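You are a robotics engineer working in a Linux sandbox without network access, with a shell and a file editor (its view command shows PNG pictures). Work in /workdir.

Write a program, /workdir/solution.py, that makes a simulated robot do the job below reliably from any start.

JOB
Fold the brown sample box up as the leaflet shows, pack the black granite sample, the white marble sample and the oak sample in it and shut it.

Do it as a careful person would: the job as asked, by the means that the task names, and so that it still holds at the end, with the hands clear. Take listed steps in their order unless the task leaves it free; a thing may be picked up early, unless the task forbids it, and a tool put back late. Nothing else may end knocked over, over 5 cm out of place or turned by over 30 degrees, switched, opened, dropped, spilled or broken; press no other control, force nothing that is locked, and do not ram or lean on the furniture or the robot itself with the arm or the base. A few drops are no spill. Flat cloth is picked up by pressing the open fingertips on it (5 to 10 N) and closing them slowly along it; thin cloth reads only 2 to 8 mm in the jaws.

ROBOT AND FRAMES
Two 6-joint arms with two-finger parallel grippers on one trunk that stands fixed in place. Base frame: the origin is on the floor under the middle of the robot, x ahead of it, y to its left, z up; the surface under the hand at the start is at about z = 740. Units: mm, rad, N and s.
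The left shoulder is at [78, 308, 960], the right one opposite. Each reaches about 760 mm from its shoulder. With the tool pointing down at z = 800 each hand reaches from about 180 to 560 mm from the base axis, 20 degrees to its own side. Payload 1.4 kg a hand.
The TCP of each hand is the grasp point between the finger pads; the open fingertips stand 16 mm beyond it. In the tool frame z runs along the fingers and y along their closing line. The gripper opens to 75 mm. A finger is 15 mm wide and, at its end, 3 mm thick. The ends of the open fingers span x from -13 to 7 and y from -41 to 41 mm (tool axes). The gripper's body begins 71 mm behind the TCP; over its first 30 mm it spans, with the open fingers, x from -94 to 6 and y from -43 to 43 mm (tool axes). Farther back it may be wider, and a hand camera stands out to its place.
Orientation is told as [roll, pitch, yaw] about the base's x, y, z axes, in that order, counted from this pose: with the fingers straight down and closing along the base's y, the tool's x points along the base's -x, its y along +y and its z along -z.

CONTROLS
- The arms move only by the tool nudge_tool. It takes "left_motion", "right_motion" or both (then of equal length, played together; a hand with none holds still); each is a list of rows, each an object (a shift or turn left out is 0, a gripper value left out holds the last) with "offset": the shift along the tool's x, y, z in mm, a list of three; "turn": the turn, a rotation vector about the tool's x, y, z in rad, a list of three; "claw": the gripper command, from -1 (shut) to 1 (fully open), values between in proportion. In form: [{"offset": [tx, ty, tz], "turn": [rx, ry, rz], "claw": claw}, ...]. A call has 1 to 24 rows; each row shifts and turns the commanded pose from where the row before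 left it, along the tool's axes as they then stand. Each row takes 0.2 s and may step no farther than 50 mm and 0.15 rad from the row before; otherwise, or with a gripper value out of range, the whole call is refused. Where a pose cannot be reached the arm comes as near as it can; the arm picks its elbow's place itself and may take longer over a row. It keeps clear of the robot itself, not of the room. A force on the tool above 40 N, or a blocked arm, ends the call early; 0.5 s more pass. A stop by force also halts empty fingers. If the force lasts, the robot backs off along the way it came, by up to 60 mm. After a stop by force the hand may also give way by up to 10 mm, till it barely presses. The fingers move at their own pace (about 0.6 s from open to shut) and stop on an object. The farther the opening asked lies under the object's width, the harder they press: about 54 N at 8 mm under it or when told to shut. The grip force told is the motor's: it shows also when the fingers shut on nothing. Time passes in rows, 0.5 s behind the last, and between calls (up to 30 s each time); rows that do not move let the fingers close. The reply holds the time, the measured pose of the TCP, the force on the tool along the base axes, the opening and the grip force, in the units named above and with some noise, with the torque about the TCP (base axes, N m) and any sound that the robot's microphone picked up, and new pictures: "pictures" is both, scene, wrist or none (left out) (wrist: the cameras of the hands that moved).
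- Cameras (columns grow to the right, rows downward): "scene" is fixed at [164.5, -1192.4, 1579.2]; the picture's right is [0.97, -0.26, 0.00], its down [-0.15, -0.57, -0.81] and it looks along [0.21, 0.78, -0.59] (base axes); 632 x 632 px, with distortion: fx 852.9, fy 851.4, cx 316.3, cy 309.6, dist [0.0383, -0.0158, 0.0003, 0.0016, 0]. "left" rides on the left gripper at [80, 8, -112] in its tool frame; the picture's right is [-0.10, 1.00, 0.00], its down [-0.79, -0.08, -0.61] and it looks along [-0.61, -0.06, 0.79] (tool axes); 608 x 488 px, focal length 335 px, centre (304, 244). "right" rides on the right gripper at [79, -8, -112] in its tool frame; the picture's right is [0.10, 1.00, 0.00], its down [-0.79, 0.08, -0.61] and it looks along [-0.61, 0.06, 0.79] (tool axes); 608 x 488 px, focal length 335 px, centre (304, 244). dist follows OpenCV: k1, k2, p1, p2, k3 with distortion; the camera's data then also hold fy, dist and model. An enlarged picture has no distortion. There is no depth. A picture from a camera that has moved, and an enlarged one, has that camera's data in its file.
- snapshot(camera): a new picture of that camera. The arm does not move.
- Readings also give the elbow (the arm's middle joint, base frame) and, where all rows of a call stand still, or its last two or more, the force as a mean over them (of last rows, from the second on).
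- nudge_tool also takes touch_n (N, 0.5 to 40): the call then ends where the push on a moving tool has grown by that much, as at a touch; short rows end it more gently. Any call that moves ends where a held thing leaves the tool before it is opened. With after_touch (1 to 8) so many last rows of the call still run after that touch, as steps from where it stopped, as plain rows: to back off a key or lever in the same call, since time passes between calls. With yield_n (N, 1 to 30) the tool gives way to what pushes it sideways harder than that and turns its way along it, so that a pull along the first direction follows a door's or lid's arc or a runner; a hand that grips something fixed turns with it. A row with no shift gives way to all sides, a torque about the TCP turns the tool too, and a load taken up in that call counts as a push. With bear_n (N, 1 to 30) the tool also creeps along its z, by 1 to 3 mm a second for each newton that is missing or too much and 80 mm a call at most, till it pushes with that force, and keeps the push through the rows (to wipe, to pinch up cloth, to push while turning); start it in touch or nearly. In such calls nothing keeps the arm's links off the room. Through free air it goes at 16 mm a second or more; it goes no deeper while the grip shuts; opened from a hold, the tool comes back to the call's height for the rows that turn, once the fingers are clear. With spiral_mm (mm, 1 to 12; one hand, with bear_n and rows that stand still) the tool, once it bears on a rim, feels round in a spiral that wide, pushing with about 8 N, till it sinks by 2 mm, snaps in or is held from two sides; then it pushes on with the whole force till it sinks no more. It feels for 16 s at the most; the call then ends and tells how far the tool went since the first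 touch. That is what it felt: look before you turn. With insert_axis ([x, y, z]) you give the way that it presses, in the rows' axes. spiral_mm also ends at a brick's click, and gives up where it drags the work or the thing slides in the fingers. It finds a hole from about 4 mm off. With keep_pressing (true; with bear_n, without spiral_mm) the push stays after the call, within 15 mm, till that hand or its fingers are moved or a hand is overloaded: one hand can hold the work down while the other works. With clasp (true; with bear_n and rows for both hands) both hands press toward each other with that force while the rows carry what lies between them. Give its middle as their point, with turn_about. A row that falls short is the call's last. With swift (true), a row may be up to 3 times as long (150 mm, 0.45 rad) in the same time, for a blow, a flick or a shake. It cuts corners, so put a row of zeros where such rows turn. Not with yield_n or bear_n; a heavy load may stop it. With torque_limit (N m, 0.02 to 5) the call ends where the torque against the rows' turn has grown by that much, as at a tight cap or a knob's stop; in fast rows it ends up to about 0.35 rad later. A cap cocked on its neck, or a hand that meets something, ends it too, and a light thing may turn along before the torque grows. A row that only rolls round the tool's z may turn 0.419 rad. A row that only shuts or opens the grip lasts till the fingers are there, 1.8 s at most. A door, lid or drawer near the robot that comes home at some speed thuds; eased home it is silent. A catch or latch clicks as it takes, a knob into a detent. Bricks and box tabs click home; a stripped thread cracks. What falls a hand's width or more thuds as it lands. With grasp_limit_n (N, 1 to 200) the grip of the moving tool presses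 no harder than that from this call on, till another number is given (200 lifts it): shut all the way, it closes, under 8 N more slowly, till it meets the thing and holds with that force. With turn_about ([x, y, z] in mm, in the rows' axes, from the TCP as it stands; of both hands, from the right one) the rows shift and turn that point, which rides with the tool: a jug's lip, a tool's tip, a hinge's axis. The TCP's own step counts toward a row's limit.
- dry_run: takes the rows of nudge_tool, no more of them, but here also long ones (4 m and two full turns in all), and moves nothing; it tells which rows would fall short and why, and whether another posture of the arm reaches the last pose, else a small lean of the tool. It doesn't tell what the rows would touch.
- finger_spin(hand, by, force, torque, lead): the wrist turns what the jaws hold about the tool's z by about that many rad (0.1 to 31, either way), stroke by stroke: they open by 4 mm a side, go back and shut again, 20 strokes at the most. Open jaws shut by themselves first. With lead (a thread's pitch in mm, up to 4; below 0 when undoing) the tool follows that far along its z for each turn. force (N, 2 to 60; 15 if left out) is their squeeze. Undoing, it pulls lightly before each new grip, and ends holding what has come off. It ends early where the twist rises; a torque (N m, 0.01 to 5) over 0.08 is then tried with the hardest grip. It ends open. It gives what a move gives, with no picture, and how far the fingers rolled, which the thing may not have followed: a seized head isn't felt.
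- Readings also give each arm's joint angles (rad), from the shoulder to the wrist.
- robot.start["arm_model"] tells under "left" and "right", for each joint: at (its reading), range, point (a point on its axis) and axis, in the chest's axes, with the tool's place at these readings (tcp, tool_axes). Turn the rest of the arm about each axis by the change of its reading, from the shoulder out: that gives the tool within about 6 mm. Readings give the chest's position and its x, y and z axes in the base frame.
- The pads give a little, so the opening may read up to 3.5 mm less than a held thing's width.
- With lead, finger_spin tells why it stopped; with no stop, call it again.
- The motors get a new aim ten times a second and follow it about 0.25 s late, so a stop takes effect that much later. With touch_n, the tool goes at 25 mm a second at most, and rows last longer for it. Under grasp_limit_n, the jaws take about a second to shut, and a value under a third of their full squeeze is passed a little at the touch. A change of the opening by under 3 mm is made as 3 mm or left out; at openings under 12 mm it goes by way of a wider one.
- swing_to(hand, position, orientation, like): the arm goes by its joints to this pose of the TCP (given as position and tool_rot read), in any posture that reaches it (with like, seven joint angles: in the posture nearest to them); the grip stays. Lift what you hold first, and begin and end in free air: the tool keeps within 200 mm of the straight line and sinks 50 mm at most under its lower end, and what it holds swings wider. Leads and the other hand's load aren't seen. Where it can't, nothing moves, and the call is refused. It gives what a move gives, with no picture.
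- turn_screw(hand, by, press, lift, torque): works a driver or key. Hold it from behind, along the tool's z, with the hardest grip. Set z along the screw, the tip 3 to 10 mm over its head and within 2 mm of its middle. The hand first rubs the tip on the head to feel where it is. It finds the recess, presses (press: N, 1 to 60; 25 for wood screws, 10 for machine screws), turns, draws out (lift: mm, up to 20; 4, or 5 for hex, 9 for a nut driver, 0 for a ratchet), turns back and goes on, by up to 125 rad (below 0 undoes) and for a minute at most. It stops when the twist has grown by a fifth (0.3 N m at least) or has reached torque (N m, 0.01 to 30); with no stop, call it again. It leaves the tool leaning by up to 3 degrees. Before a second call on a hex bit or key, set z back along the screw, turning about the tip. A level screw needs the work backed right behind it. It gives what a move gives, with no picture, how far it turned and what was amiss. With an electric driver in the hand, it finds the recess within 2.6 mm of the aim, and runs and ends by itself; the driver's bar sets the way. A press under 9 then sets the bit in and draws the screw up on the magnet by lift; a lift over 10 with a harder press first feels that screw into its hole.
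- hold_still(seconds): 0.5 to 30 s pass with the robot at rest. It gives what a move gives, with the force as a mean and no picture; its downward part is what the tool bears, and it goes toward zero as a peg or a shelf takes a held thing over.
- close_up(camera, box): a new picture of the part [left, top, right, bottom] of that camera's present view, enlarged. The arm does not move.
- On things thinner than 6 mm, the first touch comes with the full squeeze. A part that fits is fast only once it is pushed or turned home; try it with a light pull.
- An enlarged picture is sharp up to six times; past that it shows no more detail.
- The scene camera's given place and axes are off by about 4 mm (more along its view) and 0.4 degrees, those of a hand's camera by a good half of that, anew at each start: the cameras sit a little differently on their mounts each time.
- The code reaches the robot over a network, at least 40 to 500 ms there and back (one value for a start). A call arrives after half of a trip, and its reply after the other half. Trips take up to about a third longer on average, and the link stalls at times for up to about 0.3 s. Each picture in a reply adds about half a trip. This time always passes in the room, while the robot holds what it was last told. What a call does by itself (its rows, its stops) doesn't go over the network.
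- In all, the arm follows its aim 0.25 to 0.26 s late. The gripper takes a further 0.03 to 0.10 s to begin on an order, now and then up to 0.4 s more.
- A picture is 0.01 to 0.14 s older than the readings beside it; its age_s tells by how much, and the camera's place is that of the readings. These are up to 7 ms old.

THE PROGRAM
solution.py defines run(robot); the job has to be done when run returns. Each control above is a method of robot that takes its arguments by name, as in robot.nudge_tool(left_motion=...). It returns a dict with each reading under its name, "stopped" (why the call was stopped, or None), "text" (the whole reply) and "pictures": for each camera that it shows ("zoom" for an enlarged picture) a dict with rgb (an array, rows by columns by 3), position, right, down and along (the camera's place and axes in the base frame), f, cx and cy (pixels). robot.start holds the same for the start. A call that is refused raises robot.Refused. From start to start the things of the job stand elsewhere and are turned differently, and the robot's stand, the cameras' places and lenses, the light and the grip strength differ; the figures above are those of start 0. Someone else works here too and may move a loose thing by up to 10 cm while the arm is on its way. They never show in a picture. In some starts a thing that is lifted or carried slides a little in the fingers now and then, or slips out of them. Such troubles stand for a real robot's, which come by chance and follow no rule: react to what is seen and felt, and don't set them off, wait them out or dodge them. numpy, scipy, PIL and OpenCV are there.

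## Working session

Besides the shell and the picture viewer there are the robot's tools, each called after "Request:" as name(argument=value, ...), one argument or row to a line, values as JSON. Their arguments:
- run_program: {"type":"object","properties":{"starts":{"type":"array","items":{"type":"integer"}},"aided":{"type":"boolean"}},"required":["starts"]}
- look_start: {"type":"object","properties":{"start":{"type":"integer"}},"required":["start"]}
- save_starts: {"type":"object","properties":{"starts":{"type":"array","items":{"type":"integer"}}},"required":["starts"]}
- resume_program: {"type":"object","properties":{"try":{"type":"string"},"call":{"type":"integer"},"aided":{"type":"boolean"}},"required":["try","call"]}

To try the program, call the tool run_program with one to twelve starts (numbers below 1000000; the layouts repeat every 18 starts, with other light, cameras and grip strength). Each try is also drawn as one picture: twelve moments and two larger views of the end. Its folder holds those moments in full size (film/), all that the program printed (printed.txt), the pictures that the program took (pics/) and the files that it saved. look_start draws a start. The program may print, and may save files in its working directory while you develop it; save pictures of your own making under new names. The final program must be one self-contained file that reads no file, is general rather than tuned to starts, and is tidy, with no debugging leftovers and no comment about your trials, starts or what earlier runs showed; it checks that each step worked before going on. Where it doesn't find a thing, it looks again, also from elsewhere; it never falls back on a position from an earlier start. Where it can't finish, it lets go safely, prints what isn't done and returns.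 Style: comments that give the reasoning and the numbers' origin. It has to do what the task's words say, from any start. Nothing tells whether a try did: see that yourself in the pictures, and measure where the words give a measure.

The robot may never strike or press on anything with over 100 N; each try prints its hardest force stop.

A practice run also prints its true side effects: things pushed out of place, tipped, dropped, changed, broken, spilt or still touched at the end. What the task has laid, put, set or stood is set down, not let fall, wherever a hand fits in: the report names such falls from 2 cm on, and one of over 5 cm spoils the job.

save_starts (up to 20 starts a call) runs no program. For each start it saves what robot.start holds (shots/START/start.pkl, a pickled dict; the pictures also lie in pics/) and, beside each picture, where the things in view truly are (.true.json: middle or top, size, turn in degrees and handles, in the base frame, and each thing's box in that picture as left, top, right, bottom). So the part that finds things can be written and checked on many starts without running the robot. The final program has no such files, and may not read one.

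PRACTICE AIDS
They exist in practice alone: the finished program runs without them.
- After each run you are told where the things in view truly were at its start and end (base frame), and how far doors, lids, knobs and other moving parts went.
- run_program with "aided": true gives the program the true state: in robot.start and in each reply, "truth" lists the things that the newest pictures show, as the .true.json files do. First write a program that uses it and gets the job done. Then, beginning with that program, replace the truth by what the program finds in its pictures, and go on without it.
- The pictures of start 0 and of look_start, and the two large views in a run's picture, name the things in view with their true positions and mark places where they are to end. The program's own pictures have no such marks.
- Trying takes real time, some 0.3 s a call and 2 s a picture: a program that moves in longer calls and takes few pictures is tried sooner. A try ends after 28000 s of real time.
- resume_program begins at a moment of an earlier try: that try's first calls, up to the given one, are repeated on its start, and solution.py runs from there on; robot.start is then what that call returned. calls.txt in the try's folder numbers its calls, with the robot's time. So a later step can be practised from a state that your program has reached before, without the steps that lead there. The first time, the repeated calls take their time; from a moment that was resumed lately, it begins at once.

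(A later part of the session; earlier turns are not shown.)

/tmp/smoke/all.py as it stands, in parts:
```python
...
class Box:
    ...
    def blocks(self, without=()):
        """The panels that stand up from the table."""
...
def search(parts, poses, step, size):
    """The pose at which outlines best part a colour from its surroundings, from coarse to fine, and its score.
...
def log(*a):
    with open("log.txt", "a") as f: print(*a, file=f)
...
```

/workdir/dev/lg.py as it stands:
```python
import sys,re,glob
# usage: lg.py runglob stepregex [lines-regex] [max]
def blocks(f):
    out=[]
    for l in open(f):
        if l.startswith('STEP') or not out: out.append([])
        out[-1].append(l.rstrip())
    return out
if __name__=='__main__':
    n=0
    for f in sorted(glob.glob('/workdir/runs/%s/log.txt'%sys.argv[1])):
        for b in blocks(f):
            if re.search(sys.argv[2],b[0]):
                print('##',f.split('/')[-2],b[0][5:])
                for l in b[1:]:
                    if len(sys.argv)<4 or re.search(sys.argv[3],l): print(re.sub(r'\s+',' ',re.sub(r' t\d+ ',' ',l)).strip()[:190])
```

```bash
cd /workdir && cat dev/rolls.py; python3 dev/rolls.py '076_*' 9 | cut -c1-150 | head -230
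```

```text
import sys,re,glob
sys.path.insert(0,'/workdir/dev'); from lg import blocks
for f in sorted(glob.glob('/workdir/runs/%s/log.txt'%sys.argv[1])):
    ang={}
    for b in blocks(f):
        roll=b[0].startswith('STEP front wall') and any('stance' in l for l in b); seq=[]; k=-99
        a0=dict(ang)
        for l in b:
            if 'glance' in l: k=0
            if l.startswith('     '):
                k+=1; new=re.findall(r' ([a-z]{2,})(-?\d+)(?= |$)',l)
                for n,v in new: ang[n]=int(v)
                x=re.search(r'\((.*?)\) e\((.*?)\) w([\d.]+)',l)
                if x and 4<=k<=int(sys.argv[2]): seq.append('(%s)%s'%(x[1],'/'.join(str(ang.get(n,0)) for n in ('front','top','inner'))))
        if roll: print(f.split('start')[1].split('/')[0],b[0].split()[4],' '.join('%s%d'%(n,a0.get(n,0)) for n in ('top','inner','fs','ns','ffe','nfe')),*seq,'n%d'%k,'CLICK'*('click' in ''.join(b)))
55 325 top16 inner0 fs82 ns83 ffe80 nfe93 (-124,42,18.5)0/16/0 (-123,43,73.5)0/16/0 (-127,40,162.2)0/16/0 n6 
55 339 top16 inner0 fs82 ns83 ffe80 nfe93 (-2,193,5.6)0/16/0 (1,106,68.7)70/33/8 (1,63,48.5)92/40/56 (3,66,39.1)91/48/64 (5,68,14.2)87/48/87 (6,67,11.
55 384 top25 inner61 fs82 ns83 ffe86 nfe91 (45,117,32.2)48/30/77 (54,63,57.3)69/24/61 (56,70,25.9)88/42/101 (-51,65,19.9)88/42/107 (-51,65,19.5)88/42/
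57 441 top12 inner-1 fs81 ns82 ffe79 nfe91 (0,191,5.6)0/12/-1 (-3,109,68.9)67/32/8 (-1,60,49.8)92/62/23 (-1,70,46.2)92/69/28 (-1,70,27.7)91/98/29 (-0,
57 511 top55 inner55 fs82 ns81 ffe88 nfe87 (48,117,30.0)52/55/55 (51,63,57.4)69/51/53 (53,71,25.4)86/67/75 (-59,70,22.6)88/73/75 (-61,69,20.4)88/73/75
58 364 top5 inner12 fs84 ns82 ffe85 nfe93 (-132,19,21.1)0/5/12 (-130,22,73.9)0/5/12 (-147,28,213.8)0/5/12 n6 
58 376 top5 inner12 fs84 ns82 ffe85 nfe93 (0,193,7.8)0/5/12 (-1,105,68.7)72/16/25 (-1,68,34.3)90/40/92 (-1,69,22.4)88/40/99 (-27,68,12.6)88/36/113 (-3
60 327 top12 inner-1 fs81 ns80 ffe75 nfe92 (112,11,20.1)0/12/-1 (117,14,72.2)0/12/-1 (70,-29,143.7)0/12/-1 n6 
60 339 top12 inner-1 fs81 ns80 ffe75 nfe92 (0,194,5.8)0/12/-1 (3,107,67.4)66/41/8 (5,57,53.0)93/56/26 (4,66,48.2)91/53/44 (-13,74,7.5)88/56/89 (-14,76
60 364 top30 inner45 fs81 ns80 ffe86 nfe89 (103,92,20.6)51/30/45 (106,93,72.1)51/30/45 (69,76,160.6)51/30/45 (76,23,235.8)51/30/45 (69,-25,122.5)51/30
60 387 top30 inner45 fs81 ns80 ffe86 nfe89 (1,177,29.8)51/30/45 (2,84,40.6)80/37/55 (2,69,27.9)88/44/96 (1,71,26.5)88/44/96 (-52,69,21.2)88/49/99 (-55
62 333 top12 inner0 fs82 ns82 ffe76 nfe91 (-6,47,18.0)0/12/0 (-3,50,72.0)0/12/0 (-32,-22,103.0)0/12/0 n6 
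62 345 top12 inner0 fs82 ns82 ffe76 nfe91 (99,-25,19.6)0/12/0 (105,-22,72.0)0/12/0 (42,15,142.6)0/12/0 n6 
62 357 top12 inner0 fs82 ns82 ffe76 nfe91 (51,189,9.2)0/12/0 (51,110,63.7)63/41/9 (52,65,42.3)91/39/69 (53,70,34.7)91/39/81 (55,69,16.6)88/41/100 (55,
62 554 top20 inner56 fs82 ns82 ffe86 nfe91 (105,38,21.0)51/20/56 (110,41,73.7)51/20/56 (51,75,150.7)51/20/56 n6 
62 570 top20 inner56 fs82 ns82 ffe86 nfe91 (85,-22,18.7)42/20/58 (88,-20,72.8)42/20/56 (26,-42,146.5)42/20/56 (8,-55,104.7)42/20/56 (-56,-268,158.4)42
62 591 top20 inner56 fs82 ns82 ffe86 nfe91 (53,117,30.8)35/20/56 (50,63,58.0)71/20/56 (49,72,30.4)77/6/117 (47,77,26.0)56/15/65 (50,69,118.4)51/15/65 
62 615 top15 inner65 fs82 ns82 ffe86 nfe91 (114,39,21.7)45/18/65 (118,42,73.1)45/18/65 (52,27,144.4)45/18/65 n6 
62 629 top18 inner65 fs82 ns82 ffe86 nfe91 (94,-56,20.0)45/18/65 (100,-55,72.9)45/18/65 (33,-82,148.6)45/18/65 n6 
62 641 top18 inner65 fs82 ns82 ffe86 nfe91 (-52,115,35.3)45/24/81 (-47,63,55.7)64/20/65 (-47,72,21.1)70/13/104 (-55,70,21.3)72/13/104 (-56,70,20.3)72/
62 688 top20 inner65 fs82 ns82 ffe86 nfe91 (103,89,21.8)45/20/65 (104,89,72.5)45/20/65 (34,85,125.8)45/20/65 (45,52,212.3)45/20/65 (107,147,134.8)45/2
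62 713 top20 inner65 fs82 ns82 ffe86 nfe91 (104,-49,20.9)45/20/65 (110,-47,73.0)45/20/65 (56,2,128.3)45/20/65 n6 
62 727 top20 inner65 fs82 ns82 ffe86 nfe91 (10,114,33.6)45/25/85 (16,62,57.6)78/20/65 (9,68,30.0)89/31/106 (8,69,28.6)89/31/106 (7,73,17.6)89/36/110 (
64 306 top14 inner0 fs80 ns81 ffe80 nfe92 (87,-6,20.8)0/14/0 (91,-5,73.4)0/14/0 (48,-5,173.0)0/14/0 n6 
64 318 top14 inner0 fs80 ns81 ffe80 nfe92 (1,194,6.4)0/14/0 (2,107,68.3)70/32/8 (5,56,54.7)93/64/17 (2,64,49.2)91/69/26 (-10,67,20.0)91/98/37 (45,66,1
68 376 top16 inner0 fs82 ns80 ffe78 nfe91 (-96,8,22.2)0/16/0 (-96,7,74.0)0/16/0 (-73,-18,181.9)0/16/0 n6 
68 388 top16 inner0 fs82 ns80 ffe78 nfe91 (-98,23,21.4)0/16/0 (-96,24,75.0)0/16/0 (-10,193,158.7)0/16/0 n6 
68 400 top16 inner0 fs82 ns80 ffe78 nfe91 (-2,191,7.1)0/16/0 (-1,107,68.4)68/35/8 (1,54,56.6)94/42/35 (1,64,58.0)92/26/56 (1,64,55.1)92/22/67 (0,65,52
68 456 top20 inner48 fs82 ns80 ffe87 nfe90 (-1,193,6.2)52/20/48 (6,78,47.1)82/26/58 (6,69,35.0)89/24/102 (4,71,27.1)89/34/99 (6,71,3.4)89/34/107 (5,67
68 495 top21 inner59 fs82 ns80 ffe87 nfe88 (-3,115,33.3)52/28/81 (5,63,56.6)74/21/59 (3,74,23.8)78/6/117 (-10,69,24.0)83/1/124 (-13,69,24.3)83/0/126 (
68 584 top11 inner78 fs82 ns80 ffe87 nfe88 (-80,8,21.4)52/11/78 (-77,9,73.8)52/11/78 (-48,0,156.7)52/11/78 n6 
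68 598 top11 inner78 fs82 ns80 ffe87 nfe88 (-2,119,31.5)49/14/94 (1,60,57.1)74/11/78 (-1,78,13.8)67/12/90 (-1,75,14.9)71/12/86 (-1,72,16.2)75/10/84 (-
68 655 top11 inner78 fs82 ns80 ffe87 nfe91 (95,-20,19.3)52/11/78 (104,-19,72.7)52/11/78 (64,-13,127.2)52/11/78 n6 
68 669 top11 inner78 fs82 ns80 ffe87 nfe91 (-78,27,21.3)52/11/78 (-78,26,72.9)52/11/78 (-20,83,209.4)52/11/78 (-80,87,242.2)52/11/78 (-102,23,144.9)52
68 694 top11 inner78 fs82 ns80 ffe87 nfe91 (-2,118,31.0)50/14/94 (-0,60,58.9)70/11/78 (-2,80,18.7)63/11/83 (-2,77,19.9)68/11/79 (-23,78,25.4)72/9/62 (
68 726 top11 inner78 fs82 ns75 ffe87 nfe91 (-2,116,31.4)51/14/94 (2,61,59.2)73/11/78 (2,81,16.9)66/11/78 (1,78,17.7)70/11/75 (4,74,25.7)73/8/66 (-23,8
69 299 top13 inner0 fs83 ns80 ffe80 nfe88 (-111,33,18.9)0/13/0 (-111,35,72.2)0/13/0 (-63,62,160.2)0/13/0 n6 
69 314 top13 inner0 fs83 ns80 ffe80 nfe88 (1,193,6.5)0/13/0 (-4,109,65.8)68/32/8 (-3,62,48.3)92/54/38 (-2,69,40.0)91/56/57 (-4,75,16.9)88/58/91 (-3,69
70 313 top16 inner0 fs82 ns82 ffe80 nfe91 (-130,36,18.8)0/16/0 (-128,36,71.2)0/16/0 (-158,28,202.4)0/16/0 n6 
70 327 top16 inner0 fs82 ns82 ffe80 nfe91 (-1,192,5.2)0/16/0 (-1,108,67.9)69/34/8 (3,63,48.7)92/42/52 (3,67,42.7)91/50/57 (3,70,27.6)91/50/82 (1,75,4.
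70 358 top26 inner55 fs82 ns82 ffe88 nfe89 (-3,116,33.5)49/35/73 (2,63,55.2)71/26/55 (2,74,27.5)75/10/113 (2,73,26.9)75/10/113 (-9,68,27.9)79/6/118 (-
70 402 top12 inner76 fs82 ns82 ffe86 nfe87 (-3,118,30.2)48/22/93 (2,62,57.7)75/18/76 (0,79,15.8)67/16/93 (0,77,16.1)70/16/93 (0,74,17.8)74/12/91 (1,71
70 482 top18 inner76 fs82 ns82 ffe88 nfe90 (95,38,20.2)47/18/76 (97,39,72.2)47/18/76 (14,48,150.1)47/18/76 n6 
70 496 top18 inner76 fs82 ns82 ffe88 nfe90 (-3,118,31.5)46/22/94 (3,62,57.4)74/18/76 (0,79,15.3)66/16/93 (0,76,16.4)71/13/93 (0,73,17.3)75/11/90 (-1,7
70 532 top18 inner77 fs82 ns82 ffe84 nfe88 (96,-47,20.3)51/18/76 (103,-45,72.3)51/18/76 (60,-14,155.6)51/18/76 n6 
70 547 top18 inner76 fs82 ns82 ffe88 nfe88 (-4,119,31.0)48/20/89 (2,60,58.6)68/18/76 (1,79,17.4)60/18/87 (1,76,18.6)63/18/85 (1,72,20.5)69/16/82 (-7,7
70 591 top18 inner76 fs82 ns82 ffe86 nfe89 (89,-71,18.4)48/18/76 (92,-71,72.7)48/18/76 (50,-13,115.4)48/18/76 n6 
70 606 top18 inner76 fs82 ns82 ffe88 nfe89 n0 
78 313 top16 inner0 fs83 ns82 ffe82 nfe93 (101,11,19.4)0/16/0 (103,13,72.3)0/16/0 (43,43,198.4)0/16/0 n6 
78 325 top16 inner0 fs83 ns82 ffe82 nfe93 (-0,195,4.9)0/16/0 (4,104,70.4)70/35/9 (5,64,50.6)92/45/46 (5,66,38.8)91/53/58 (-5,81,4.6)88/62/98 (-0,67,4.
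78 385 top20 inner70 fs83 ns82 ffe82 nfe87 (75,95,19.9)48/20/70 (77,96,72.6)48/20/70 (44,73,159.6)48/20/70 (22,113,243.5)48/20/70 n7 
78 403 top20 inner70 fs83 ns82 ffe82 nfe87 (92,-51,20.7)48/20/70 (97,-50,71.1)48/20/70 (36,-9,140.5)48/20/70 n6 
78 415 top20 inner70 fs83 ns82 ffe82 nfe87 (2,113,34.2)48/25/84 (2,66,55.2)67/20/70 (-1,96,16.9)58/16/58 (-4,103,11.8)51/16/58 (-1,96,117.7)51/16/58 (
78 437 top16 inner58 fs82 ns82 ffe82 nfe92 (103,42,20.3)43/17/65 (109,44,71.8)43/17/65 (46,49,94.8)43/17/65 n6 
78 451 top17 inner65 fs83 ns82 ffe82 nfe92 (87,15,18.6)43/17/65 (99,15,72.2)43/17/65 (34,32,120.5)43/17/65 n6 
78 464 top17 inner65 fs83 ns82 ffe82 nfe92 (2,115,35.9)44/24/82 (1,64,53.7)63/20/70 (-2,86,13.7)59/24/73 (-4,90,10.3)51/20/70 (-3,84,117.4)51/20/70 (1
78 486 top20 inner70 fs82 ns82 ffe82 nfe92 (114,-30,19.4)51/20/70 (118,-30,70.3)51/20/70 (69,10,134.9)51/20/70 n6 
78 502 top20 inner70 fs83 ns82 ffe82 nfe92 (-12,114,32.2)50/25/83 (-13,64,52.6)74/20/70 (-2,69,23.8)89/34/109 (49,70,17.1)89/37/113 (51,70,18.4)89/37/
```

```bash
cd /workdir && cat > dev/rolls.py <<'EOF'
import sys,re,glob
sys.path.insert(0,'/workdir/dev'); from lg import blocks
# rolls.py glob maxcall [first]
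for f in sorted(glob.glob('/workdir/runs/%s/log.txt'%sys.argv[1])):
    ang={}
    for b in blocks(f):
        roll=b[0].startswith('STEP front wall') and any('stance' in l for l in b) and not any('choose' in l for l in b); seq=[]; k=-99
        a0=dict(ang)
        for l in b:
            if 'glance' in l: k=0
            if 'FAILED' in l: seq.append(l.split("'")[1][-12:]); k+=1000
            if l.startswith('     '):
                k+=1; new=re.findall(r' ([a-z]{2,})(-?\d+)(?= |$)',l)
                for n,v in new: ang[n]=int(v)
                x=re.search(r'\((.*?)\) e\((.*?)\) w([\d.]+) g(-?\d+) F(-?\d+)',l)
                if x and 6<=k<=int(sys.argv[2]): seq.append('(%s w%.0f g%s F%s)%s'%(','.join('%.0f'%float(v) for v in x[1].split(',')),float(x[3]),x[4],x[5],'/'.join(str(ang.get(n,0)) for n in ('front','top','inner')))+('e%d,%d'%(ang['ffe'],ang['nfe']))*(max(ang['ffe'],ang['nfe'])>92)+'CLICK'*('click' in l))
        if roll:
            print(f.split('start')[1].split('/')[0],b[0].split()[4],' '.join('%s%d'%(n,a0.get(n,0)) for n in ('top','inner','fs','ns','ffe','nfe')),*seq,'n%d'%(k%1000),'CLICK'*('click' in ''.join(b)))
            if len(sys.argv)>3: break
EOF
python3 dev/rolls.py '07[36]_*' 14 1
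```

```text
Traceback (most recent call last):
  File "/workdir/dev/rolls.py", line 16, in <module>
    if x and 6<=k<=int(sys.argv[2]): seq.append('(%s w%.0f g%s F%s)%s'%(','.join('%.0f'%float(v) for v in x[1].split(',')),float(x[3]),x[4],x[5],'/'.join(str(ang.get(n,0)) for n in ('front','top','inner')))+('e%d,%d'%(ang['ffe'],ang['nfe']))*(max(ang['ffe'],ang['nfe'])>92)+'CLICK'*('click' in l))
                                                                                                                                                                                                                          ~~~^^^^^^^
KeyError: 'ffe'
```

```bash
cd /workdir && sed -i "s/^    ang={}$/    ang={'ffe':0,'nfe':0}/" dev/rolls.py && python3 dev/rolls.py '07[36]_*' 14 1
```

```text
36 335 top11 inner0 fs82 ns80 ffe78 nfe89 (6,59,56 w29 g0 F10)95/59/15e120,121 (4,59,53 w51 g0 F8)92/56/33e104,104 (-11,70,11 w51 g1 F4)88/87/56 (15,67,6 w31 g4 F12)88/87/65 (15,67,9 w28 g2 F4)88/87/69 (16,68,6 w29 g5 F24)88/87/68 (16,69,3 w29 g5 F33)88/87/68 (18,66,4 w36 g0 F33)88/87/60 (21,64,11 w34 g3 F3)89/86/62 n38 CLICK
38 300 top13 inner0 fs83 ns80 ffe88 nfe90 (51,66,42 w29 g3 F8)91/40/72e94,94 (51,70,38 w48 g0 F10)91/36/80e94,94 (51,71,35 w45 g0 F13)91/31/91e93,93 (51,74,32 w45 g1 F17)89/33/98 (52,72,4 w42 g3 F12)89/37/108 (20,71,9 w30 g2 F0)89/36/114 (-11,67,4 w30 g3 F8)89/34/115 (-11,67,3 w28 g8 F24)89/34/118 (-13,68,-2 w28 g6 F30)89/34/118 n56 
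41 330 top8 inner-1 fs84 ns80 ffe81 nfe88 (50,82,20 w28 g0 F0)0/10/1 (-67,74,19 w28 g0 F5)0/10/1 (-73,79,16 w28 g0 F10)0/10/1 (-73,77,14 w28 g0 F23)0/10/1 (-75,80,14 w37 g0 F22)0/10/1 (-70,72,24 w37 g0 F-3)0/10/1 (-63,77,21 w2 g54 F0)0/10/1 (-66,76,18 w2 g26 F14)0/10/1 (-66,76,17 w2 g25 F22)0/10/1 as cut short n34 
42 297 top12 inner0 fs80 ns80 ffe76 nfe92 (4,53,53 w29 g0 F9)93/62/19e112,112 (1,61,42 w52 g1 F6)90/81/20e97,97 (-11,75,8 w49 g1 F6)88/97/57 (16,66,5 w31 g4 F10)88/96/57 (16,65,8 w28 g3 F4)88/96/60 (16,67,4 w28 g3 F26)88/96/60 (15,71,-2 w28 g4 F33)88/96/60 (17,68,-0 w36 g0 F34)88/96/51 (31,64,14 w36 g4 F0)88/91/54 n54 
45 308 top16 inner0 fs82 ns80 ffe82 nfe91 (53,61,49 w29 g0 F11)92/61/25e109,109 (55,69,34 w51 g0 F8)91/69/50e94,94 (51,76,9 w44 g1 F8)88/96/58 (-50,65,13 w30 g1 F6)88/96/54 (-50,65,13 w28 g5 F19)88/96/57 (-51,66,10 w28 g5 F28)88/96/57 (-52,67,11 w37 g0 F29)91/96/54 (-52,63,17 w37 g1 F-1)88/95/48 (-52,70,16 w21 g22 F0)88/95/65 n38 CLICK
47 291 top6 inner-1 fs83 ns83 ffe80 nfe92 (50,81,20 w29 g0 F1)0/7/0 (-68,73,20 w29 g0 F5)0/7/0 (-74,75,17 w29 g0 F9)0/7/0 (-74,74,16 w29 g0 F23)0/7/0 (-75,75,16 w37 g0 F23)0/7/0 (-68,68,26 w37 g0 F-3)0/7/0 (-63,77,24 w2 g57 F0)0/7/0 (-64,76,22 w2 g25 F15)0/7/0 (-63,75,20 w2 g26 F23)0/7/0 as cut short n38 
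48 286 top8 inner-1 fs83 ns82 ffe87 nfe90 (52,81,22 w29 g0 F1)0/10/1 (-68,74,19 w29 g0 F6)0/10/1 (-72,77,17 w29 g0 F8)0/10/1 (-71,75,16 w28 g0 F23)0/10/1 (-73,77,16 w37 g0 F22)0/10/1 (-66,70,25 w37 g0 F-3)0/10/1 (-60,78,21 w2 g27 F-0)0/10/1 (-60,78,19 w2 g27 F17)0/10/1 (-60,77,19 w2 g27 F25)0/10/1 as cut short n26 
49 309 top14 inner0 fs82 ns80 ffe79 nfe90 (-3,62,49 w28 g0 F14)92/68/17e114,116 (-1,72,43 w51 g0 F10)91/64/41e97,101 (-1,74,19 w51 g1 F6)88/60/84 (-5,67,17 w29 g3 F1)88/58/93 (-48,65,15 w29 g2 F8)88/56/96 (-48,65,15 w29 g0 F13)90/56/96 (-49,64,12 w29 g0 F26)90/64/90 (-50,66,12 w37 g0 F25)91/68/84 (-50,66,18 w37 g0 F-3)88/64/85 n25 CLICK
53 350 top15 inner0 fs85 ns82 ffe81 nfe89 (1,64,44 w30 g5 F10)91/43/64e96,96 (1,69,39 w50 g0 F9)91/48/68e94,94 (1,74,19 w47 g0 F6)88/51/97 (-49,65,17 w30 g2 F5)88/45/105 (-49,65,19 w28 g4 F10)88/45/107 (-48,65,17 w28 g4 F27)88/58/96 (-49,66,13 w36 g0 F25)91/87/63 (-52,64,22 w37 g1 F-3)87/67/76 (-54,74,21 w10 g21 F-0)90/69/109 n21 CLICK
55 339 top16 inner0 fs82 ns83 ffe80 nfe93 (1,63,48 w31 g13 F12)92/40/56e104,105 (3,66,39 w51 g0 F7)91/48/64e95,95 (5,68,14 w47 g1 F3)87/48/87 (6,67,12 w37 g4 F0)87/36/102 (3,64,14 w42 g4 F-1)85/36/90 (-1,69,21 w49 g1 F-1)77/31/72 (-12,71,24 w44 g54 F8)77/8/101 (-13,71,25 w44 g54 F8)77/8/101 (-13,71,25 w44 g54 F8)77/8/101 as cut short n28 
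57 441 top12 inner-1 fs81 ns82 ffe79 nfe91 (-1,60,50 w29 g2 F12)92/62/23e108,108 (-1,70,46 w51 g0 F9)92/69/28e98,98 (-1,70,28 w51 g1 F7)91/98/29e93,93 (-0,75,8 w38 g3 F9)91/98/59 (-1,65,18 w36 g2 F0)88/92/47 (-2,64,22 w42 g0 F-1)88/87/45 (-57,67,24 w30 g2 F2)88/94/49 (-60,67,21 w30 g1 F6)88/94/51 (-60,67,20 w27 g1 F11)88/96/54 as cut short n42 
58 376 top5 inner12 fs84 ns82 ffe85 nfe93 (-1,68,34 w28 g1 F9)90/40/92 (-1,69,22 w43 g1 F6)88/40/99 (-27,68,13 w30 g5 F2)88/36/113 (-36,68,14 w30 g4 F0)88/36/113 (-37,68,14 w30 g4 F-1)88/36/113 (-37,68,14 w30 g5 F0)88/36/113 (-37,68,13 w30 g4 F8)88/36/113 (-38,69,13 w29 g13 F19)88/36/115 (-38,69,10 w29 g11 F29)88/36/115 n27 CLICK
60 339 top12 inner-1 fs81 ns80 ffe75 nfe92 (5,57,53 w29 g0 F10)93/56/26e109,110 (4,66,48 w51 g0 F8)91/53/44e97,97 (-13,74,8 w52 g2 F3)88/56/89 t up") [ n13 
62 357 top12 inner0 fs82 ns82 ffe76 nfe91 (52,65,42 w30 g4 F8)91/39/69e94,94 (53,70,35 w49 g0 F10)91/39/81e94,94 (55,69,17 w44 g1 F10)88/41/100 (55,66,10 w36 g2 F-2)88/40/103 (52,63,16 w42 g5 F-3)87/31/100 (49,67,25 w48 g1 F-1)78/21/57 (-4,83,18 w32 g21 F9)66/20/52 (-5,83,17 w32 g21 F6)66/20/52 (-8,82,18 w32 g21 F8)66/20/52 as cut short n185 
64 318 top14 inner0 fs80 ns81 ffe80 nfe92 (5,56,55 w29 g0 F10)93/64/17e115,116 (2,64,49 w52 g0 F9)91/69/26e99,99 (-10,67,20 w52 g2 F6)91/98/37e93,93 (45,66,18 w29 g3 F4)91/98/53 (61,66,24 w28 g3 F2)89/96/49 (62,66,24 w28 g2 F5)89/96/48 (62,66,23 w28 g2 F12)89/96/52 (62,66,22 w28 g2 F26)89/96/52 (61,63,21 w37 g1 F25)89/96/42 n42 CLICK
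68 400 top16 inner0 fs82 ns80 ffe78 nfe91 (1,54,57 w29 g0 F12)94/42/35e112,114 (1,64,58 w51 g0 F11)92/26/56e100,100 (1,64,55 w51 g0 F14)92/22/67e99,100 (0,65,52 w51 g0 F18)92/20/72e99,99 (1,63,46 w51 g0 F19)91/17/86e94,94 (0,64,40 w51 g0 F22)91/17/94 ts on an ear n18 
69 314 top13 inner0 fs83 ns80 ffe80 nfe88 (-3,62,48 w31 g10 F12)92/54/38e108,108 (-2,69,40 w51 g0 F8)91/56/57e95,95 (-4,75,17 w48 g0 F6)88/58/91 (-3,69,15 w36 g0 F2)88/56/92 (-4,64,20 w42 g2 F-0)85/48/83 (-33,66,14 w30 g3 F-0)89/32/117 (-45,68,16 w30 g1 F4)89/35/117 (-71,68,29 w30 g1 F2)89/35/109 (-73,68,31 w29 g1 F3)88/34/108 n33 CLICK
70 327 top16 inner0 fs82 ns82 ffe80 nfe91 (3,63,49 w31 g13 F11)92/42/52e105,106 (3,67,43 w52 g0 F8)91/50/57e95,95 (3,70,28 w49 g1 F7)91/50/82e93,93 (1,75,4 w39 g3 F8)89/50/104 (2,66,11 w36 g2 F-0)87/42/98 (1,67,13 w37 g4 F-6)87/42/98 (2,65,15 w42 g2 F1)85/41/88 as cut short n18 
78 325 top16 inner0 fs83 ns82 ffe82 nfe93 (5,64,51 w29 g2 F8)92/45/46e104,104 (5,66,39 w52 g0 F6)91/53/58e95,95 (-5,81,5 w46 g1 F8)88/62/98 (-0,67,4 w36 g0 F-0)87/54/90 (0,65,11 w43 g6 F-5)84/43/83 (3,64,23 w48 g2 F-0)82/38/70 (18,68,21 w43 g47 F9)82/2/111 (19,68,22 w43 g47 F7)82/2/111 (24,67,22 w43 g47 F6)82/2/111 as cut short n45 
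```

```bash
cd /workdir && python3 dev/rolls.py '076_start[57]8' 45 | grep CLICK; python3 dev/rolls.py '076_start69' 45 | grep CLICK;  python3 dev/rolls.py '076_start55' 45 | grep CLICK; python3 dev/rolls.py '076_start6[02]' 45 | grep CLICK; python3 dev/rolls.py '076_start57' 45 | grep CLICK
```

```text
58 376 top5 inner12 fs84 ns82 ffe85 nfe93 (-1,68,34 w28 g1 F9)90/40/92 (-1,69,22 w43 g1 F6)88/40/99 (-27,68,13 w30 g5 F2)88/36/113 (-36,68,14 w30 g4 F0)88/36/113 (-37,68,14 w30 g4 F-1)88/36/113 (-37,68,14 w30 g5 F0)88/36/113 (-37,68,13 w30 g4 F8)88/36/113 (-38,69,13 w29 g13 F19)88/36/115 (-38,69,10 w29 g11 F29)88/36/115 (-37,68,7 w37 g0 F28)91/71/76e93,93 (-36,67,12 w37 g0 F-2)87/56/87 (-35,74,8 w20 g13 F-0)90/46/118 (-50,73,18 w24 g1 F-3)90/51/109 (-51,78,18 w8 g59 F-2)90/58/121 (-51,77,17 w9 g25 F23)90/58/121 (-52,78,14 w9 g25 F30)90/60/119 (-52,78,12 w10 g3 F28)90/90/90CLICK (-57,82,17 w34 g0 F-1)90/90/90 (-57,82,117 w34 g0 F-3)90/90/90 (2,-65,77 w60 g0 F-4)90/90/90 (-116,-402,159 w60 g0 F-4)90/90/90 (48,45,148 w75 g0 F-1)90/90/90 n27 CLICK
78 502 top20 inner70 fs83 ns82 ffe82 nfe92 (-2,69,24 w29 g4 F3)89/34/109 (49,70,17 w28 g1 F6)89/37/113 (51,70,18 w28 g2 F6)89/37/113 (51,70,18 w28 g1 F10)89/37/113 (51,68,20 w29 g4 F13)89/41/108 (50,70,17 w28 g2 F28)89/48/103 (51,66,17 w37 g1 F28)88/52/90 (53,65,23 w37 g2 F-2)88/38/102 (53,76,23 w10 g20 F-1)91/52/124 (54,78,22 w8 g25 F19)91/58/121 (53,79,20 w8 g25 F29)91/58/121 (52,78,18 w10 g7 F28)91/69/109 (51,73,17 w22 g1 F27)88/74/86 (53,72,21 w22 g1 F-0)88/60/98 (53,77,21 w8 g32 F-0)90/63/116 (54,77,19 w8 g33 F20)90/63/116 (53,79,18 w8 g32 F27)90/63/116 (53,77,18 w10 g11 F27)90/69/108 (52,73,16 w22 g0 F27)88/82/79 (54,72,20 w22 g1 F-3)88/69/92 (54,77,19 w9 g35 F-0)90/70/110 (54,78,18 w9 g35 F20)90/70/110 (53,79,17 w9 g35 F27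)90/70/110 (52,78,17 w8 g49 F28)90/72/108 (53,73,15 w22 g0 F24)90/83/96CLICK (55,67,18 w34 g0 F-2)90/83/96 (54,74,116 w34 g0 F-4)90/83/96 (2,-66,73 w60 g0 F-3)90/83/96 (-33,-74,178 w75 g0 F-4)90/83/96 n34 CLICK
69 314 top13 inner0 fs83 ns80 ffe80 nfe88 (-3,62,48 w31 g10 F12)92/54/38e108,108 (-2,69,40 w51 g0 F8)91/56/57e95,95 (-4,75,17 w48 g0 F6)88/58/91 (-3,69,15 w36 g0 F2)88/56/92 (-4,64,20 w42 g2 F-0)85/48/83 (-33,66,14 w30 g3 F-0)89/32/117 (-45,68,16 w30 g1 F4)89/35/117 (-71,68,29 w30 g1 F2)89/35/109 (-73,68,31 w29 g1 F3)88/34/108 (-73,68,31 w29 g1 F3)88/34/108 (-72,67,28 w29 g0 F10)88/36/108 (-72,67,29 w28 g2 F14)88/39/106 (-72,67,27 w28 g4 F29)88/46/100 (-72,68,26 w37 g0 F28)91/57/87e93,93 (-70,68,31 w37 g0 F-2)87/43/95 (-69,75,30 w15 g20 F0)90/48/116 (-68,74,29 w19 g2 F-2)90/47/113 (-66,77,29 w8 g54 F1)91/57/122 (-68,75,27 w9 g27 F19)91/58/121 (-69,76,26 w9 g26 F30)91/58/121 (-68,75,23 w10 g6 F27)91/84/96CLICK (-66,84,23 w33 g0 F-2)89/88/91 (-58,78,119 w34 g0 F-2)89/88/91 (0,-68,74 w60 g0 F-4)89/88/91 (-117,-290,160 w60 g0 F-3)89/88/91 (52,49,136 w75 g0 F-0)89/88/91 n33 CLICK
55 384 top25 inner61 fs82 ns83 ffe86 nfe91 (56,70,26 w30 g1 F4)88/42/101 (-51,65,20 w30 g2 F6)88/42/107 (-51,65,20 w30 g1 F8)88/42/107 (-50,65,20 w28 g4 F13)89/43/108 (-51,64,19 w28 g4 F28)89/58/94 (-51,65,16 w37 g0 F27)91/88/63 (-52,65,20 w37 g1 F-2)87/68/78 (-52,74,19 w10 g18 F-0)90/71/109 (-54,73,19 w9 g26 F18)90/71/109 (-53,72,20 w9 g27 F28)90/71/109 (-54,73,17 w10 g4 F27)90/89/92CLICK (-55,84,17 w34 g0 F-2)90/89/90 (-51,80,116 w34 g0 F-3)90/89/90 (6,-69,74 w60 g0 F-3)90/89/90 (19,95,206 w75 g0 F2)90/89/90 n20 CLICK
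60 387 top30 inner45 fs81 ns80 ffe86 nfe89 (2,69,28 w29 g1 F1)88/44/96 (1,71,26 w29 g2 F4)88/44/96 (-52,69,21 w30 g2 F1)88/49/99 (-55,68,20 w29 g1 F6)88/49/99 (-55,68,21 w27 g4 F12)88/49/102 (-55,69,17 w27 g4 F25)88/63/90 (-55,70,14 w37 g0 F25)91/88/61 (-54,69,20 w37 g0 F-3)87/73/73 (-57,77,20 w12 g16 F1)90/70/104 (-58,77,18 w9 g29 F16)90/72/108 (-58,77,18 w9 g29 F26)90/72/108 (-58,76,16 w10 g2 F26)90/90/91CLICK (-58,85,18 w34 g0 F-3)90/90/89 (-57,80,118 w34 g0 F-3)90/90/89 (2,-66,72 w60 g0 F-3)90/90/89 (54,67,110 w75 g0 F1)90/90/89 (-27,-22,181 w75 g0 F-2)90/90/89 n24 CLICK
62 727 top20 inner65 fs82 ns82 ffe86 nfe91 (9,68,30 w29 g1 F2)89/31/106 (8,69,29 w29 g0 F5)89/31/106 (7,73,18 w39 g0 F8)89/36/110 (5,66,24 w36 g0 F2)89/33/104 (-53,67,21 w29 g2 F2)89/34/114 (-53,68,20 w29 g1 F7)89/34/114 (-54,71,20 w28 g0 F12)90/41/116 (-54,71,17 w28 g0 F26)90/48/109 (-53,73,13 w37 g0 F24)90/90/67 (-56,70,20 w37 g0 F-2)87/69/80 (-57,77,20 w9 g25 F-0)90/71/109 (-57,77,17 w9 g25 F18)90/71/109 (-57,77,16 w9 g26 F26)90/71/109 (-57,77,14 w10 g1 F26)90/90/90CLICK (-59,87,18 w34 g0 F-0)90/90/90 (-54,82,115 w34 g0 F-2)90/90/90 (2,-67,73 w60 g0 F-4)90/90/90 (45,65,119 w75 g0 F1)90/90/90 n24 CLICK
57 511 top55 inner55 fs82 ns81 ffe88 nfe87 (53,71,25 w29 g0 F3)86/67/75 (-59,70,23 w29 g1 F3)88/73/75 (-61,69,20 w29 g0 F7)88/73/75 (-61,69,20 w28 g0 F11)90/87/65 (-61,69,18 w28 g0 F25)90/89/63 (-62,71,18 w37 g0 F26)90/90/61 (-62,69,24 w38 g0 F-2)87/78/65 (-60,76,24 w14 g20 F-0)90/75/94 (-60,75,24 w18 g2 F-3)88/75/87 (-60,78,25 w8 g57 F0)90/70/110 (-61,76,24 w9 g26 F16)90/71/109 (-61,76,24 w9 g26 F27)90/71/109 (-60,76,22 w10 g3 F27)90/90/90CLICK (-54,77,24 w34 g0 F-1)90/90/90 (-56,79,115 w34 g0 F-3)90/90/90 (3,-66,77 w60 g0 F-4)90/90/90 (44,72,178 w75 g0 F1)90/90/90 n22 CLICK
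```

```bash
cd /workdir; python3 dev/lg.py '076_start[56]*' '^STEP top' '^     .*(g[1-9][0-9]? F[12][0-9]|top|inner)' | cut -c1-100 | sed 's/box(.*//' | head -90
```

```text
## 076_start55 top call 298 t541
306 r(-16,153,-0.0) e(0,1,1) w65.3 g10 F22
307 r(-16,140,16.5) e(-0,-1,-6) w46.4 g0 F18 top16 
## 076_start57 top call 401 t678
## 076_start57 top call 428 t723 setbacks 1
434 r(-14,152,1.3) e(1,2,1) w62.8 g13 F23
435 r(-15,145,19.0) e(-0,3,-4) w47.0 g8 F19 top34 inner14 ffe81
436 r(-4,169,3.4) e(11,10,2) w74.8 g0 F4 top12 inner-1 fs81 ffe79
## 076_start58 top call 339 t596
345 l(-13,151,2.4) e(1,1,2) w63.8 g14 F22
346 l(-15,139,19.6) e(-2,-1,-5) w46.0 g0 F19 top5 inner12
## 076_start60 top call 302 t586
308 r(-12,153,0.6) e(2,2,-0) w63.5 g8 F22
309 r(-14,143,18.5) e(-2,1,-4) w47.1 g3 F18 top36 inner11 ffe80
310 r(-10,168,3.5) e(2,10,3) w74.8 g0 F6 top12 inner-1 ffe75 
## 076_start62 top call 307 t653
314 r(-17,151,0.5) e(1,4,0) w63.9 g10 F22
315 r(-18,143,17.3) e(-2,2,-5) w45.1 g0 F18 top12 ffe81
## 076_start64 top call 281 t504
287 r(-15,152,-0.7) e(1,2,-0) w64.7 g12 F22 
288 r(-20,140,14.9) e(-5,-1,-7) w45.2 g0 F19 top14 ffe85
## 076_start68 top call 349 t610
357 r(-12,151,0.3) e(0,-0,0) w67.5 g15 F23
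358 r(-15,137,18.6) e(-3,-1,-5) w47.4 g0 F17 top16 
## 076_start69 top call 272 t556
278 r(-13,153,1.5) e(1,2,0) w61.8 g12 F20
279 r(-16,142,17.3) e(-3,-1,-6) w46.9 g0 F18 top13 ffe84
```

```bash
cd /workdir && python3 dev/lg.py 076_start58 'back wall' | grep -v "^stance" | cut -c1-150 | head -70;  python3 dev/lg.py 076_start58 'back wall' 'site|stance|FAIL' | tail -30 | tr '\n' ' '; echo; grep -h -B2 "!" runs/076_start5[57]/log.txt | grep -v "^--" | cut -c1-220 | grep -A0 "!" 
```

```text
## 076_start58 back wall call 538 t946
540 l(28,21,74.3) e(-2,1,-2) w60.0 g0 F-2
542 r(-1,-313,72.8) e(-1,-2,-1) w50.2 g0 F1
glance r [-0.1 -2.4 0. ] 0.92
544 l(30,24,12.8) e(-0,1,-0) w60.0 g0 F2 box(-1,3,0)^0
545 l(28,24,5.7) e(-2,2,4) w60.0 g0 F6 box(-1,3,0)^0
546 l(29,24,6.1) e(1,0,2) w60.0 g0 F13 box(-1,3,0)^0
547 r(-6,-310,17.7) e(-6,0,-0) w50.2 g0 F2 box(-1,3,0)^0
548 r(-1,-298,15.2) e(-1,-10,1) w8.4 g9 F1 flap43 box(-1,3,0)^0
549 r(-1,-287,23.1) e(-1,-6,8) w8.0 g7 F8 flap75 box(-1,3,0)^0
550 r(1,-195,174.5) e(1,-2,-5) w2.3 g21 F-2 lid37 flap46
551 r(-3,-279,80.4) e(-3,-4,-3) w2.3 g22 F3 lid15 flap52
552 r(-0,-275,81.8) e(-0,-1,-1) w44.8 g0 F2 flap41
553 r(-1,-288,123.6) e(6,-0,3) w44.8 g0 F-3 back5
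554 r(3,-341,53.9) e(-2,-1,-4) w0.0 g46 F-0
555 r(0,-109,173.5) e(0,-70,0) w0.0 g46 F-1 lid71
556 r(1,-48,172.2) e(1,-8,-1) w0.0 g45 F-0 lid85 flap57 fbe96
557 r(5,-243,105.9) e(0,-10,5) w0.0 g46 F6 lid38 flap81 fbe82
558 r(9,-281,112.0) e(5,-4,1) w0.0 g45 F1 flap42
559 l(28,22,76.1) e(-0,-2,1) w60.0 g0 F-3
562 r(-50,-250,211.2) e(1,0,-2) w74.9 g0 F-3
look 563 lr [0.92, 0.93] [369.3 14.8 0.7] back12 lid28 flap47 | err [1.5 0.9 0.1] lid-9 flap5 back7 cpu1.4
## 076_start58 back wall call 563 t992 setbacks 1
site [369.3 14.8 0.7] [369.3 14.8 0.7] [0, 0] [0, 0, 0]
FAILED Failed('it is out of reach') ['do_step']
567 l(-16,39,130.9) e(-1,-1,2) w74.9 g0 F-0
look 568 lrl [0.73, 0.97, 0.96] [368.1 13.1 0.7] | err [ 0.3 -0.8 0.2] back7 flap5 lid-9 cpu1.0
## 076_start58 back wall call 568 t1004 setbacks 2
site [368.1 13.1 0.7] [408.1 73.1 8.2] [0, 0] [0, 0, 0]
choose left 8 ('front', 0.5, -30, 0, -1)
570 l(-1,71,102.3) e(-31,-8,26) w39.9 g0 F-1
571 l(26,77,77.0) e(-4,-2,1) w39.9 g0 F-1
glance l [ 0.4 2.5 -0.1] 0.94
573 l(26,78,21.6) e(-3,-1,0) w39.9 g0 F3
574 l(28,78,19.9) e(-2,-1,-2) w9.1 g28 F2 inner95
575 l(57,140,21.8) e(-2,2,0) w9.1 g28 F1 box(41,58,8)^1
576 l(57,140,21.9) e(-2,2,0) w39.9 g0 F1 top84 box(41,58,8)^0
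577 l(59,140,73.5) e(-0,1,-1) w39.9 g0 F-3 box(41,58,8)^0
580 l(28,70,151.5) e(-1,4,5) w74.9 g0 F-3 box(41,58,8)^0
look 581 ll [0.94, 0.78] [409.3 75.6 8.2] | err [ 0.5 1.7 -0.4] top4 inner-3 flap5 back7 cpu0.7
## 076_start58 back wall call 581 t1033 setbacks 2
site [409.3 75.6 8.2] [409.3 75.6 8.2] [1, 1] [0, 0, 0]
FAILED Failed('it is out of reach') ['do_step']
585 l(-61,-28,208.7) e(-4,-1,3) w74.9 g0 F-2
look 586 lrl [0.92, 0.93, 0.98] [408.2 74.7 8.1] | err [-0.6 0.8 -0.5] top4 inner-3 back7 flap5 lid-9 cpu1.0
## 076_start58 back wall call 586 t1043 setbacks 3
site [408.2 74.7 8.1] [388.2 74.7 0.6] [0, 0] [0, 0, 0]
choose left 9 ('front', 1, 30, 0, -1)
588 l(-32,78,73.1) e(-2,-1,-3) w39.9 g0 F2
glance l [0.8 0.4 0.4] 0.93
590 l(-32,77,21.7) e(-2,-1,0) w39.9 g0 F3
591 l(-31,77,19.8) e(-1,-2,-2) w9.1 g27 F2 inner96 nbe91
592 l(-40,85,21.6) e(0,1,0) w9.1 g27 F-2 box(-19,4,-7)^1
593 l(-40,85,21.6) e(0,1,0) w39.9 g0 F0 top83 box(-19,4,-7)^0
594 l(-39,84,75.3) e(1,-0,0) w39.9 g0 F-4 box(-19,4,-7)^0
597 l(-47,-7,99.8) e(-5,1,-0) w74.9 g0 F-1 box(-19,4,-7)^0
look 598 ll [0.94, 0.88] [390.1 76.8 0.8] | err [ 0.3 0.9 -0.8] top5 inner-4 back7 flap5 cpu0.8
## 076_start58 back wall call 598 t1068 setbacks 3
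site [390.1 76.8 0.8] [390.1 76.8 0.8] [2, 2] [0, 0, 0]
FAILED Failed('it is out of reach') ['do_step']
602 l(-98,-43,177.9) e(-3,1,2) w74.9 g0 F-4 lid37
look 603 lrl [0.93, 0.95, 0.99] [389.1 74.7 0.9] | err [-0.7 -1.2 -0.6] top5 inner-4 back7 flap5 lid-8 cpu0.5
## 076_start58 back wall call 603 t1078 setbacks 4
site [389.1 74.7 0.9] [409.1 74.7 3.4] [0, 0] [0, 0, 0]
choose left 9 ('front', 1, -30, 0, -1)
605 l(29,86,73.5) e(-1,7,-3) w39.9 g0 F2
606 swing
607 l(29,80,74.8) e(-1,1,-2) w39.9 g0 F-3
glance l [0.7 0.9 0.2] 0.94
609 l(28,79,20.7) e(-2,1,-1) w39.9 g0 F3
stance right 333 stance right 340 stance right 339 site [408. 75.7 2.4] [408. 75.7 9.9] [1, 1] [0, 0, 0] ## 076_start58 back wall call 629 t1129 setbacks 4 stance right 341 FAILED Failed('it is out of reach') ['do_step'] ## 076_start58 back wall call 634 t1132 setbacks 5 stance right 326 stance right 329 stance right 344 stance right 333 stance right 332 stance right 337 stance right 331 stance right 341 stance right 347 stance right 337 stance right 332 stance right 348 stance right 328 stance right 346 stance right 347 stance right 350 stance right 339 stance right 333 stance right 335 stance right 336 stance right 342 site [401.6 71.5 8.9] [401.6 71.5 8.9] [0, 0] [0, 0, 0] 
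     148 t270  r(-109,-0,0.4) e(1,1,1) w64.9 g7 F21  ! right hand out of reach, approached as far as the arm can: row 3 (row 3: the arm would meet the robot's body; 
--
     368 t673  l(-25,69,3.9) e(35,-1,-18) w53.4 g0 F4 front68 top33 inner86 fs88 ffe90 ns89 nfe91 ! stopped in row 2 (left hand): the force on the tool passed its limit at 75 N (the readings are from after the 
--
     408 t744  l(-54,73,17.1) e(6,-4,0) w9.9 g4 F27 top89 inner92 fs89 ns89 box(-1,-5,1)^0 ! heard: click, click
--
     411 t704  r(72,1,17.2) e(-3,-2,-4) w39.6 g0 F-0 fs82 box(-25,-5,22)^0 ! right hand out of reach, approached as far as the arm can: row 1 (row 1: the arm can't take that pose from thi
--
     483 t821  l(-57,76,28.8) e(3,-2,12) w17.6 g0 F3  ! stopped in row 2 (left hand): the force on the tool passed its limit at 66 N (the readings are from after the 
--
     503 t854  r(82,-32,18.9) e(-7,-3,-3) w39.6 g0 F1 fs82 box(-9,-3,-0)^0 ! right hand out of reach, approached as far as the arm can: row 1 (row 1: the arm can't take that pose from thi
--
     539 t909  l(-60,76,21.6) e(-0,-2,5) w10.0 g3 F27 top90 inner90 ! heard: click, click
```

```bash
cd /workdir && grep -E "^STEP|site|FAILED|^  look" runs/076_start61/log.txt | cut -c1-120; cat dev/maps.py; python3 dev/maps.py 076_start61,073_start43,076_start54,076_start62
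```

```text
STEP far side call 70 t100 
  look 83 rl [0.99, 0.88] [ 268.4 -182.   -42.8] fs22 | err [ 0.  -0.3 -0.5]  cpu0.9
STEP far side call 83 t132 
  look 100 rr [0.96, 0.99] [ 267.9 -180.9  -42.8] fs74 | err [ 0.5 -0.2 -0.6] fs-4 cpu0.5
STEP far side call 100 t170 
  look 114 rr [0.95, 0.99] [ 268.1 -181.9  -43.1] fs81 | err [-0.3 -0.2 -0.9] fs-4 ffe3 fbe3 cpu0.5
STEP near side call 114 t202 
  site [ 268.1 -181.9  -43.1] [ 328.1 -241.9  -58.1] [500, 0] [186, 0, 0]
  look 126 rr [0.96, 0.98] [ 325.1 -238.9  -57.5] fs81 | err [ 0.7 -1.2 -0.2] fs-3 ffe3 fbe3 cpu0.5
STEP near side call 126 t221 
  look 139 rr [0.99, 0.99] [ 324.9 -239.5  -57.7] ns22 | err [-0.5  0.2 -0.4] fs-3 ffe3 fbe3 cpu0.5
STEP near side call 139 t242 
  look 152 rr [0.99, 0.99] [ 326.  -242.5  -58.3] ns39 | err [-1.4  0.2  0. ] fs-3 ffe3 fbe3 cpu0.6
STEP near side call 152 t262 
  look 169 rr [0.97, 0.99] [ 325.8 -242.   -58.1] ns78 | err [-0.6 -1.3 -0.8] fs-3 ffe3 fbe3 ns-4 cpu0.6
STEP far back ear call 169 t297 
  site [ 325.8 -242.   -58.1] [ 295.8 -202.   -35.6] [188, 115] [1, 0, 137]
  look 181 rr [0.99, 0.99] [ 296.1 -202.4  -36.8] ns79 | err [-0.3  1.3 -0.5] ffe3 fbe3 ns-3 cpu0.5
STEP far back ear call 181 t316 
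  site [ 296.1 -202.4  -36.8] [ 296.1 -202.4  -36.8] [119, 119] [0, 141, 500]
  look 200 lrr [0.95, 0.94, 0.98] [ 296.6 -203.9  -36.8] fs75 fbe86 | err [ 0.2 -0.2 -0.5] fs-3 ffe3 ns-3 cpu1.0
STEP near back ear call 200 t349 
  site [ 296.6 -203.9  -36.8] [ 336.6 -233.9  -51.8] [118, 151] [0, 0, 235]
  look 213 rr [0.97, 0.98] [ 332.8 -232.4  -50.7] fs81 | err [ 0.4 -0.7 -0.4] fs-3 ffe3 ns-3 cpu0.5
STEP near back ear call 213 t387 
  site [ 332.8 -232.4  -50.7] [ 332.8 -232.4  -50.7] [150, 150] [0, 229, 500]
  FAILED Failed('it is out of reach') ['do_step']
  look 218 lrr [0.98, 0.98, 0.99] [ 331.3 -231.9  -50.6]  | err [-1.1 -0.2 -0.4] fs-3 ffe3 ns-3 cpu0.6
STEP near back ear call 218 t403 setbacks 1
  site [ 331.3 -231.9  -50.6] [ 331.3 -231.9  -50.6] [151, 151] [0, 228, 500]
  FAILED Failed('it is out of reach') ['do_step']
  look 223 lrr [0.98, 0.99, 0.97] [ 332.1 -231.8  -50.6]  | err [-0.3 -0.1 -0.3] fs-3 ffe3 ns-3 cpu0.5
STEP near back ear call 223 t419 setbacks 2
  site [ 332.1 -231.8  -50.6] [ 332.1 -231.8  -50.6] [150, 150] [0, 228, 500]
  FAILED Failed('it is out of reach') ['do_step']
  look 228 lrl [0.97, 0.96, 0.94] [ 331.8 -232.6  -50.4]  | err [-0.6 -0.9 -0.1] fs-3 ffe3 ns-3 cpu0.5
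STEP near back ear call 228 t434 setbacks 3
  site [ 331.8 -232.6  -50.4] [ 321.8 -202.6  -37.9] [150, 96] [0, 153, 500]
  look 242 rr [0.96, 0.98] [ 318.3 -200.4  -38.6] fs80 | err [-1.1 -0.7 -0.3] fs-4 ffe3 ns-3 cpu0.5
STEP near back ear call 242 t469 setbacks 3
  site [ 318.3 -200.4  -38.6] [ 338.3 -210.4  -41.1] [102, 94] [0, 176, 500]
  look 254 rr [0.97, 0.95] [ 337.1 -211.5  -41.1] ns79 | err [-1.3 -1.8  0.2] fs-4 ffe3 ns-3 cpu0.5
STEP near back ear call 254 t499 setbacks 3
  FAILED Failed('it is out of reach') ['do_step']
  look 268 lrrrrr [0.8, 0.96, 0.96, 0.98, 0.95, 0.83] [ 336.1 -211.1  -41.3]  | err [-2.3 -1.4 -0. ] fs-4 ns-3 ffe3 cpu7
STEP near back ear call 268 t513 setbacks 4
  site [ 336.1 -211.1  -41.3] [ 336.1 -211.1  -41.3] [98, 98] [0, 177, 500]
  FAILED Failed('it is out of reach') ['do_step']
  look 282 lrrrrr [0.8, 0.83, 0.94, 0.97, 0.97, 0.97] [ 336.3 -209.9  -41.4]  | err [-2.1 -0.2 -0.1] fs-4 ffe3 ns-3 cpu7
STEP near back ear call 282 t541 setbacks 5
  site [ 336.3 -209.9  -41.4] [ 336.3 -209.9  -41.4] [97, 97] [0, 176, 500]
  FAILED Failed('it is out of reach') ['do_step']
exec(open('/workdir/dev/lib.py').read())
ims=[]
for pat in sys.argv[1].split(','):
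    cs=runs(pat+'/c*.pkl'); rig=ckpt(cs[0]); n=int(pat.split('start')[1])
    S=0.6
    px=lambda P: np.c_[(600-P[...,1])*S,(850-P[...,0])*S].astype(np.int32)
    yy,xx=np.meshgrid(600-np.arange(int(1400*S))/S,850-np.arange(int(900*S))/S)
    P=np.stack([xx,yy],-1)
    im=np.zeros(xx.shape+(3,),np.uint8); im[look_up(rig.firm,P)>0]=(200,200,200); im[look_up(rig.clear,P)<0]=(200,80,80)
    for c,col in ((cs[0],(0,0,255)),(cs[-1],(0,150,0))):
        b=Box(ckpt(c).box.pose,ckpt(c).box.angles)
        for name,p in PANELS.items(): cv2.polylines(im,[px(A([b.on(name,*k) for k in p.outline]))],True,col,1)
    for k,s in rig.samples.items(): cv2.circle(im,px(s[None,:2])[0],10,(255,255,0),2)
    for h,a in rig.arms.items(): cv2.circle(im,px(a.base[None])[0],20,(255,0,255),2)
    for c,half,R in rig.blocks: cv2.polylines(im,[px(A([c+R@(half*[i,j,1]) for i,j in ((-1,-1),(-1,1),(1,1),(1,-1))]))],True,(0,255,255),1)
    for x in range(0,801,100): cv2.putText(im,str(x),(0,int((850-x)*S)),0,0.4,(255,255,255))
    for y in range(-700,501,200): cv2.putText(im,str(y),(int((600-y)*S)-10,535),0,0.4,(255,255,255))
    cv2.putText(im,pat,(50,20),0,0.6,(255,255,255))
    ims.append(im)
sheet(ims,2,760)
```

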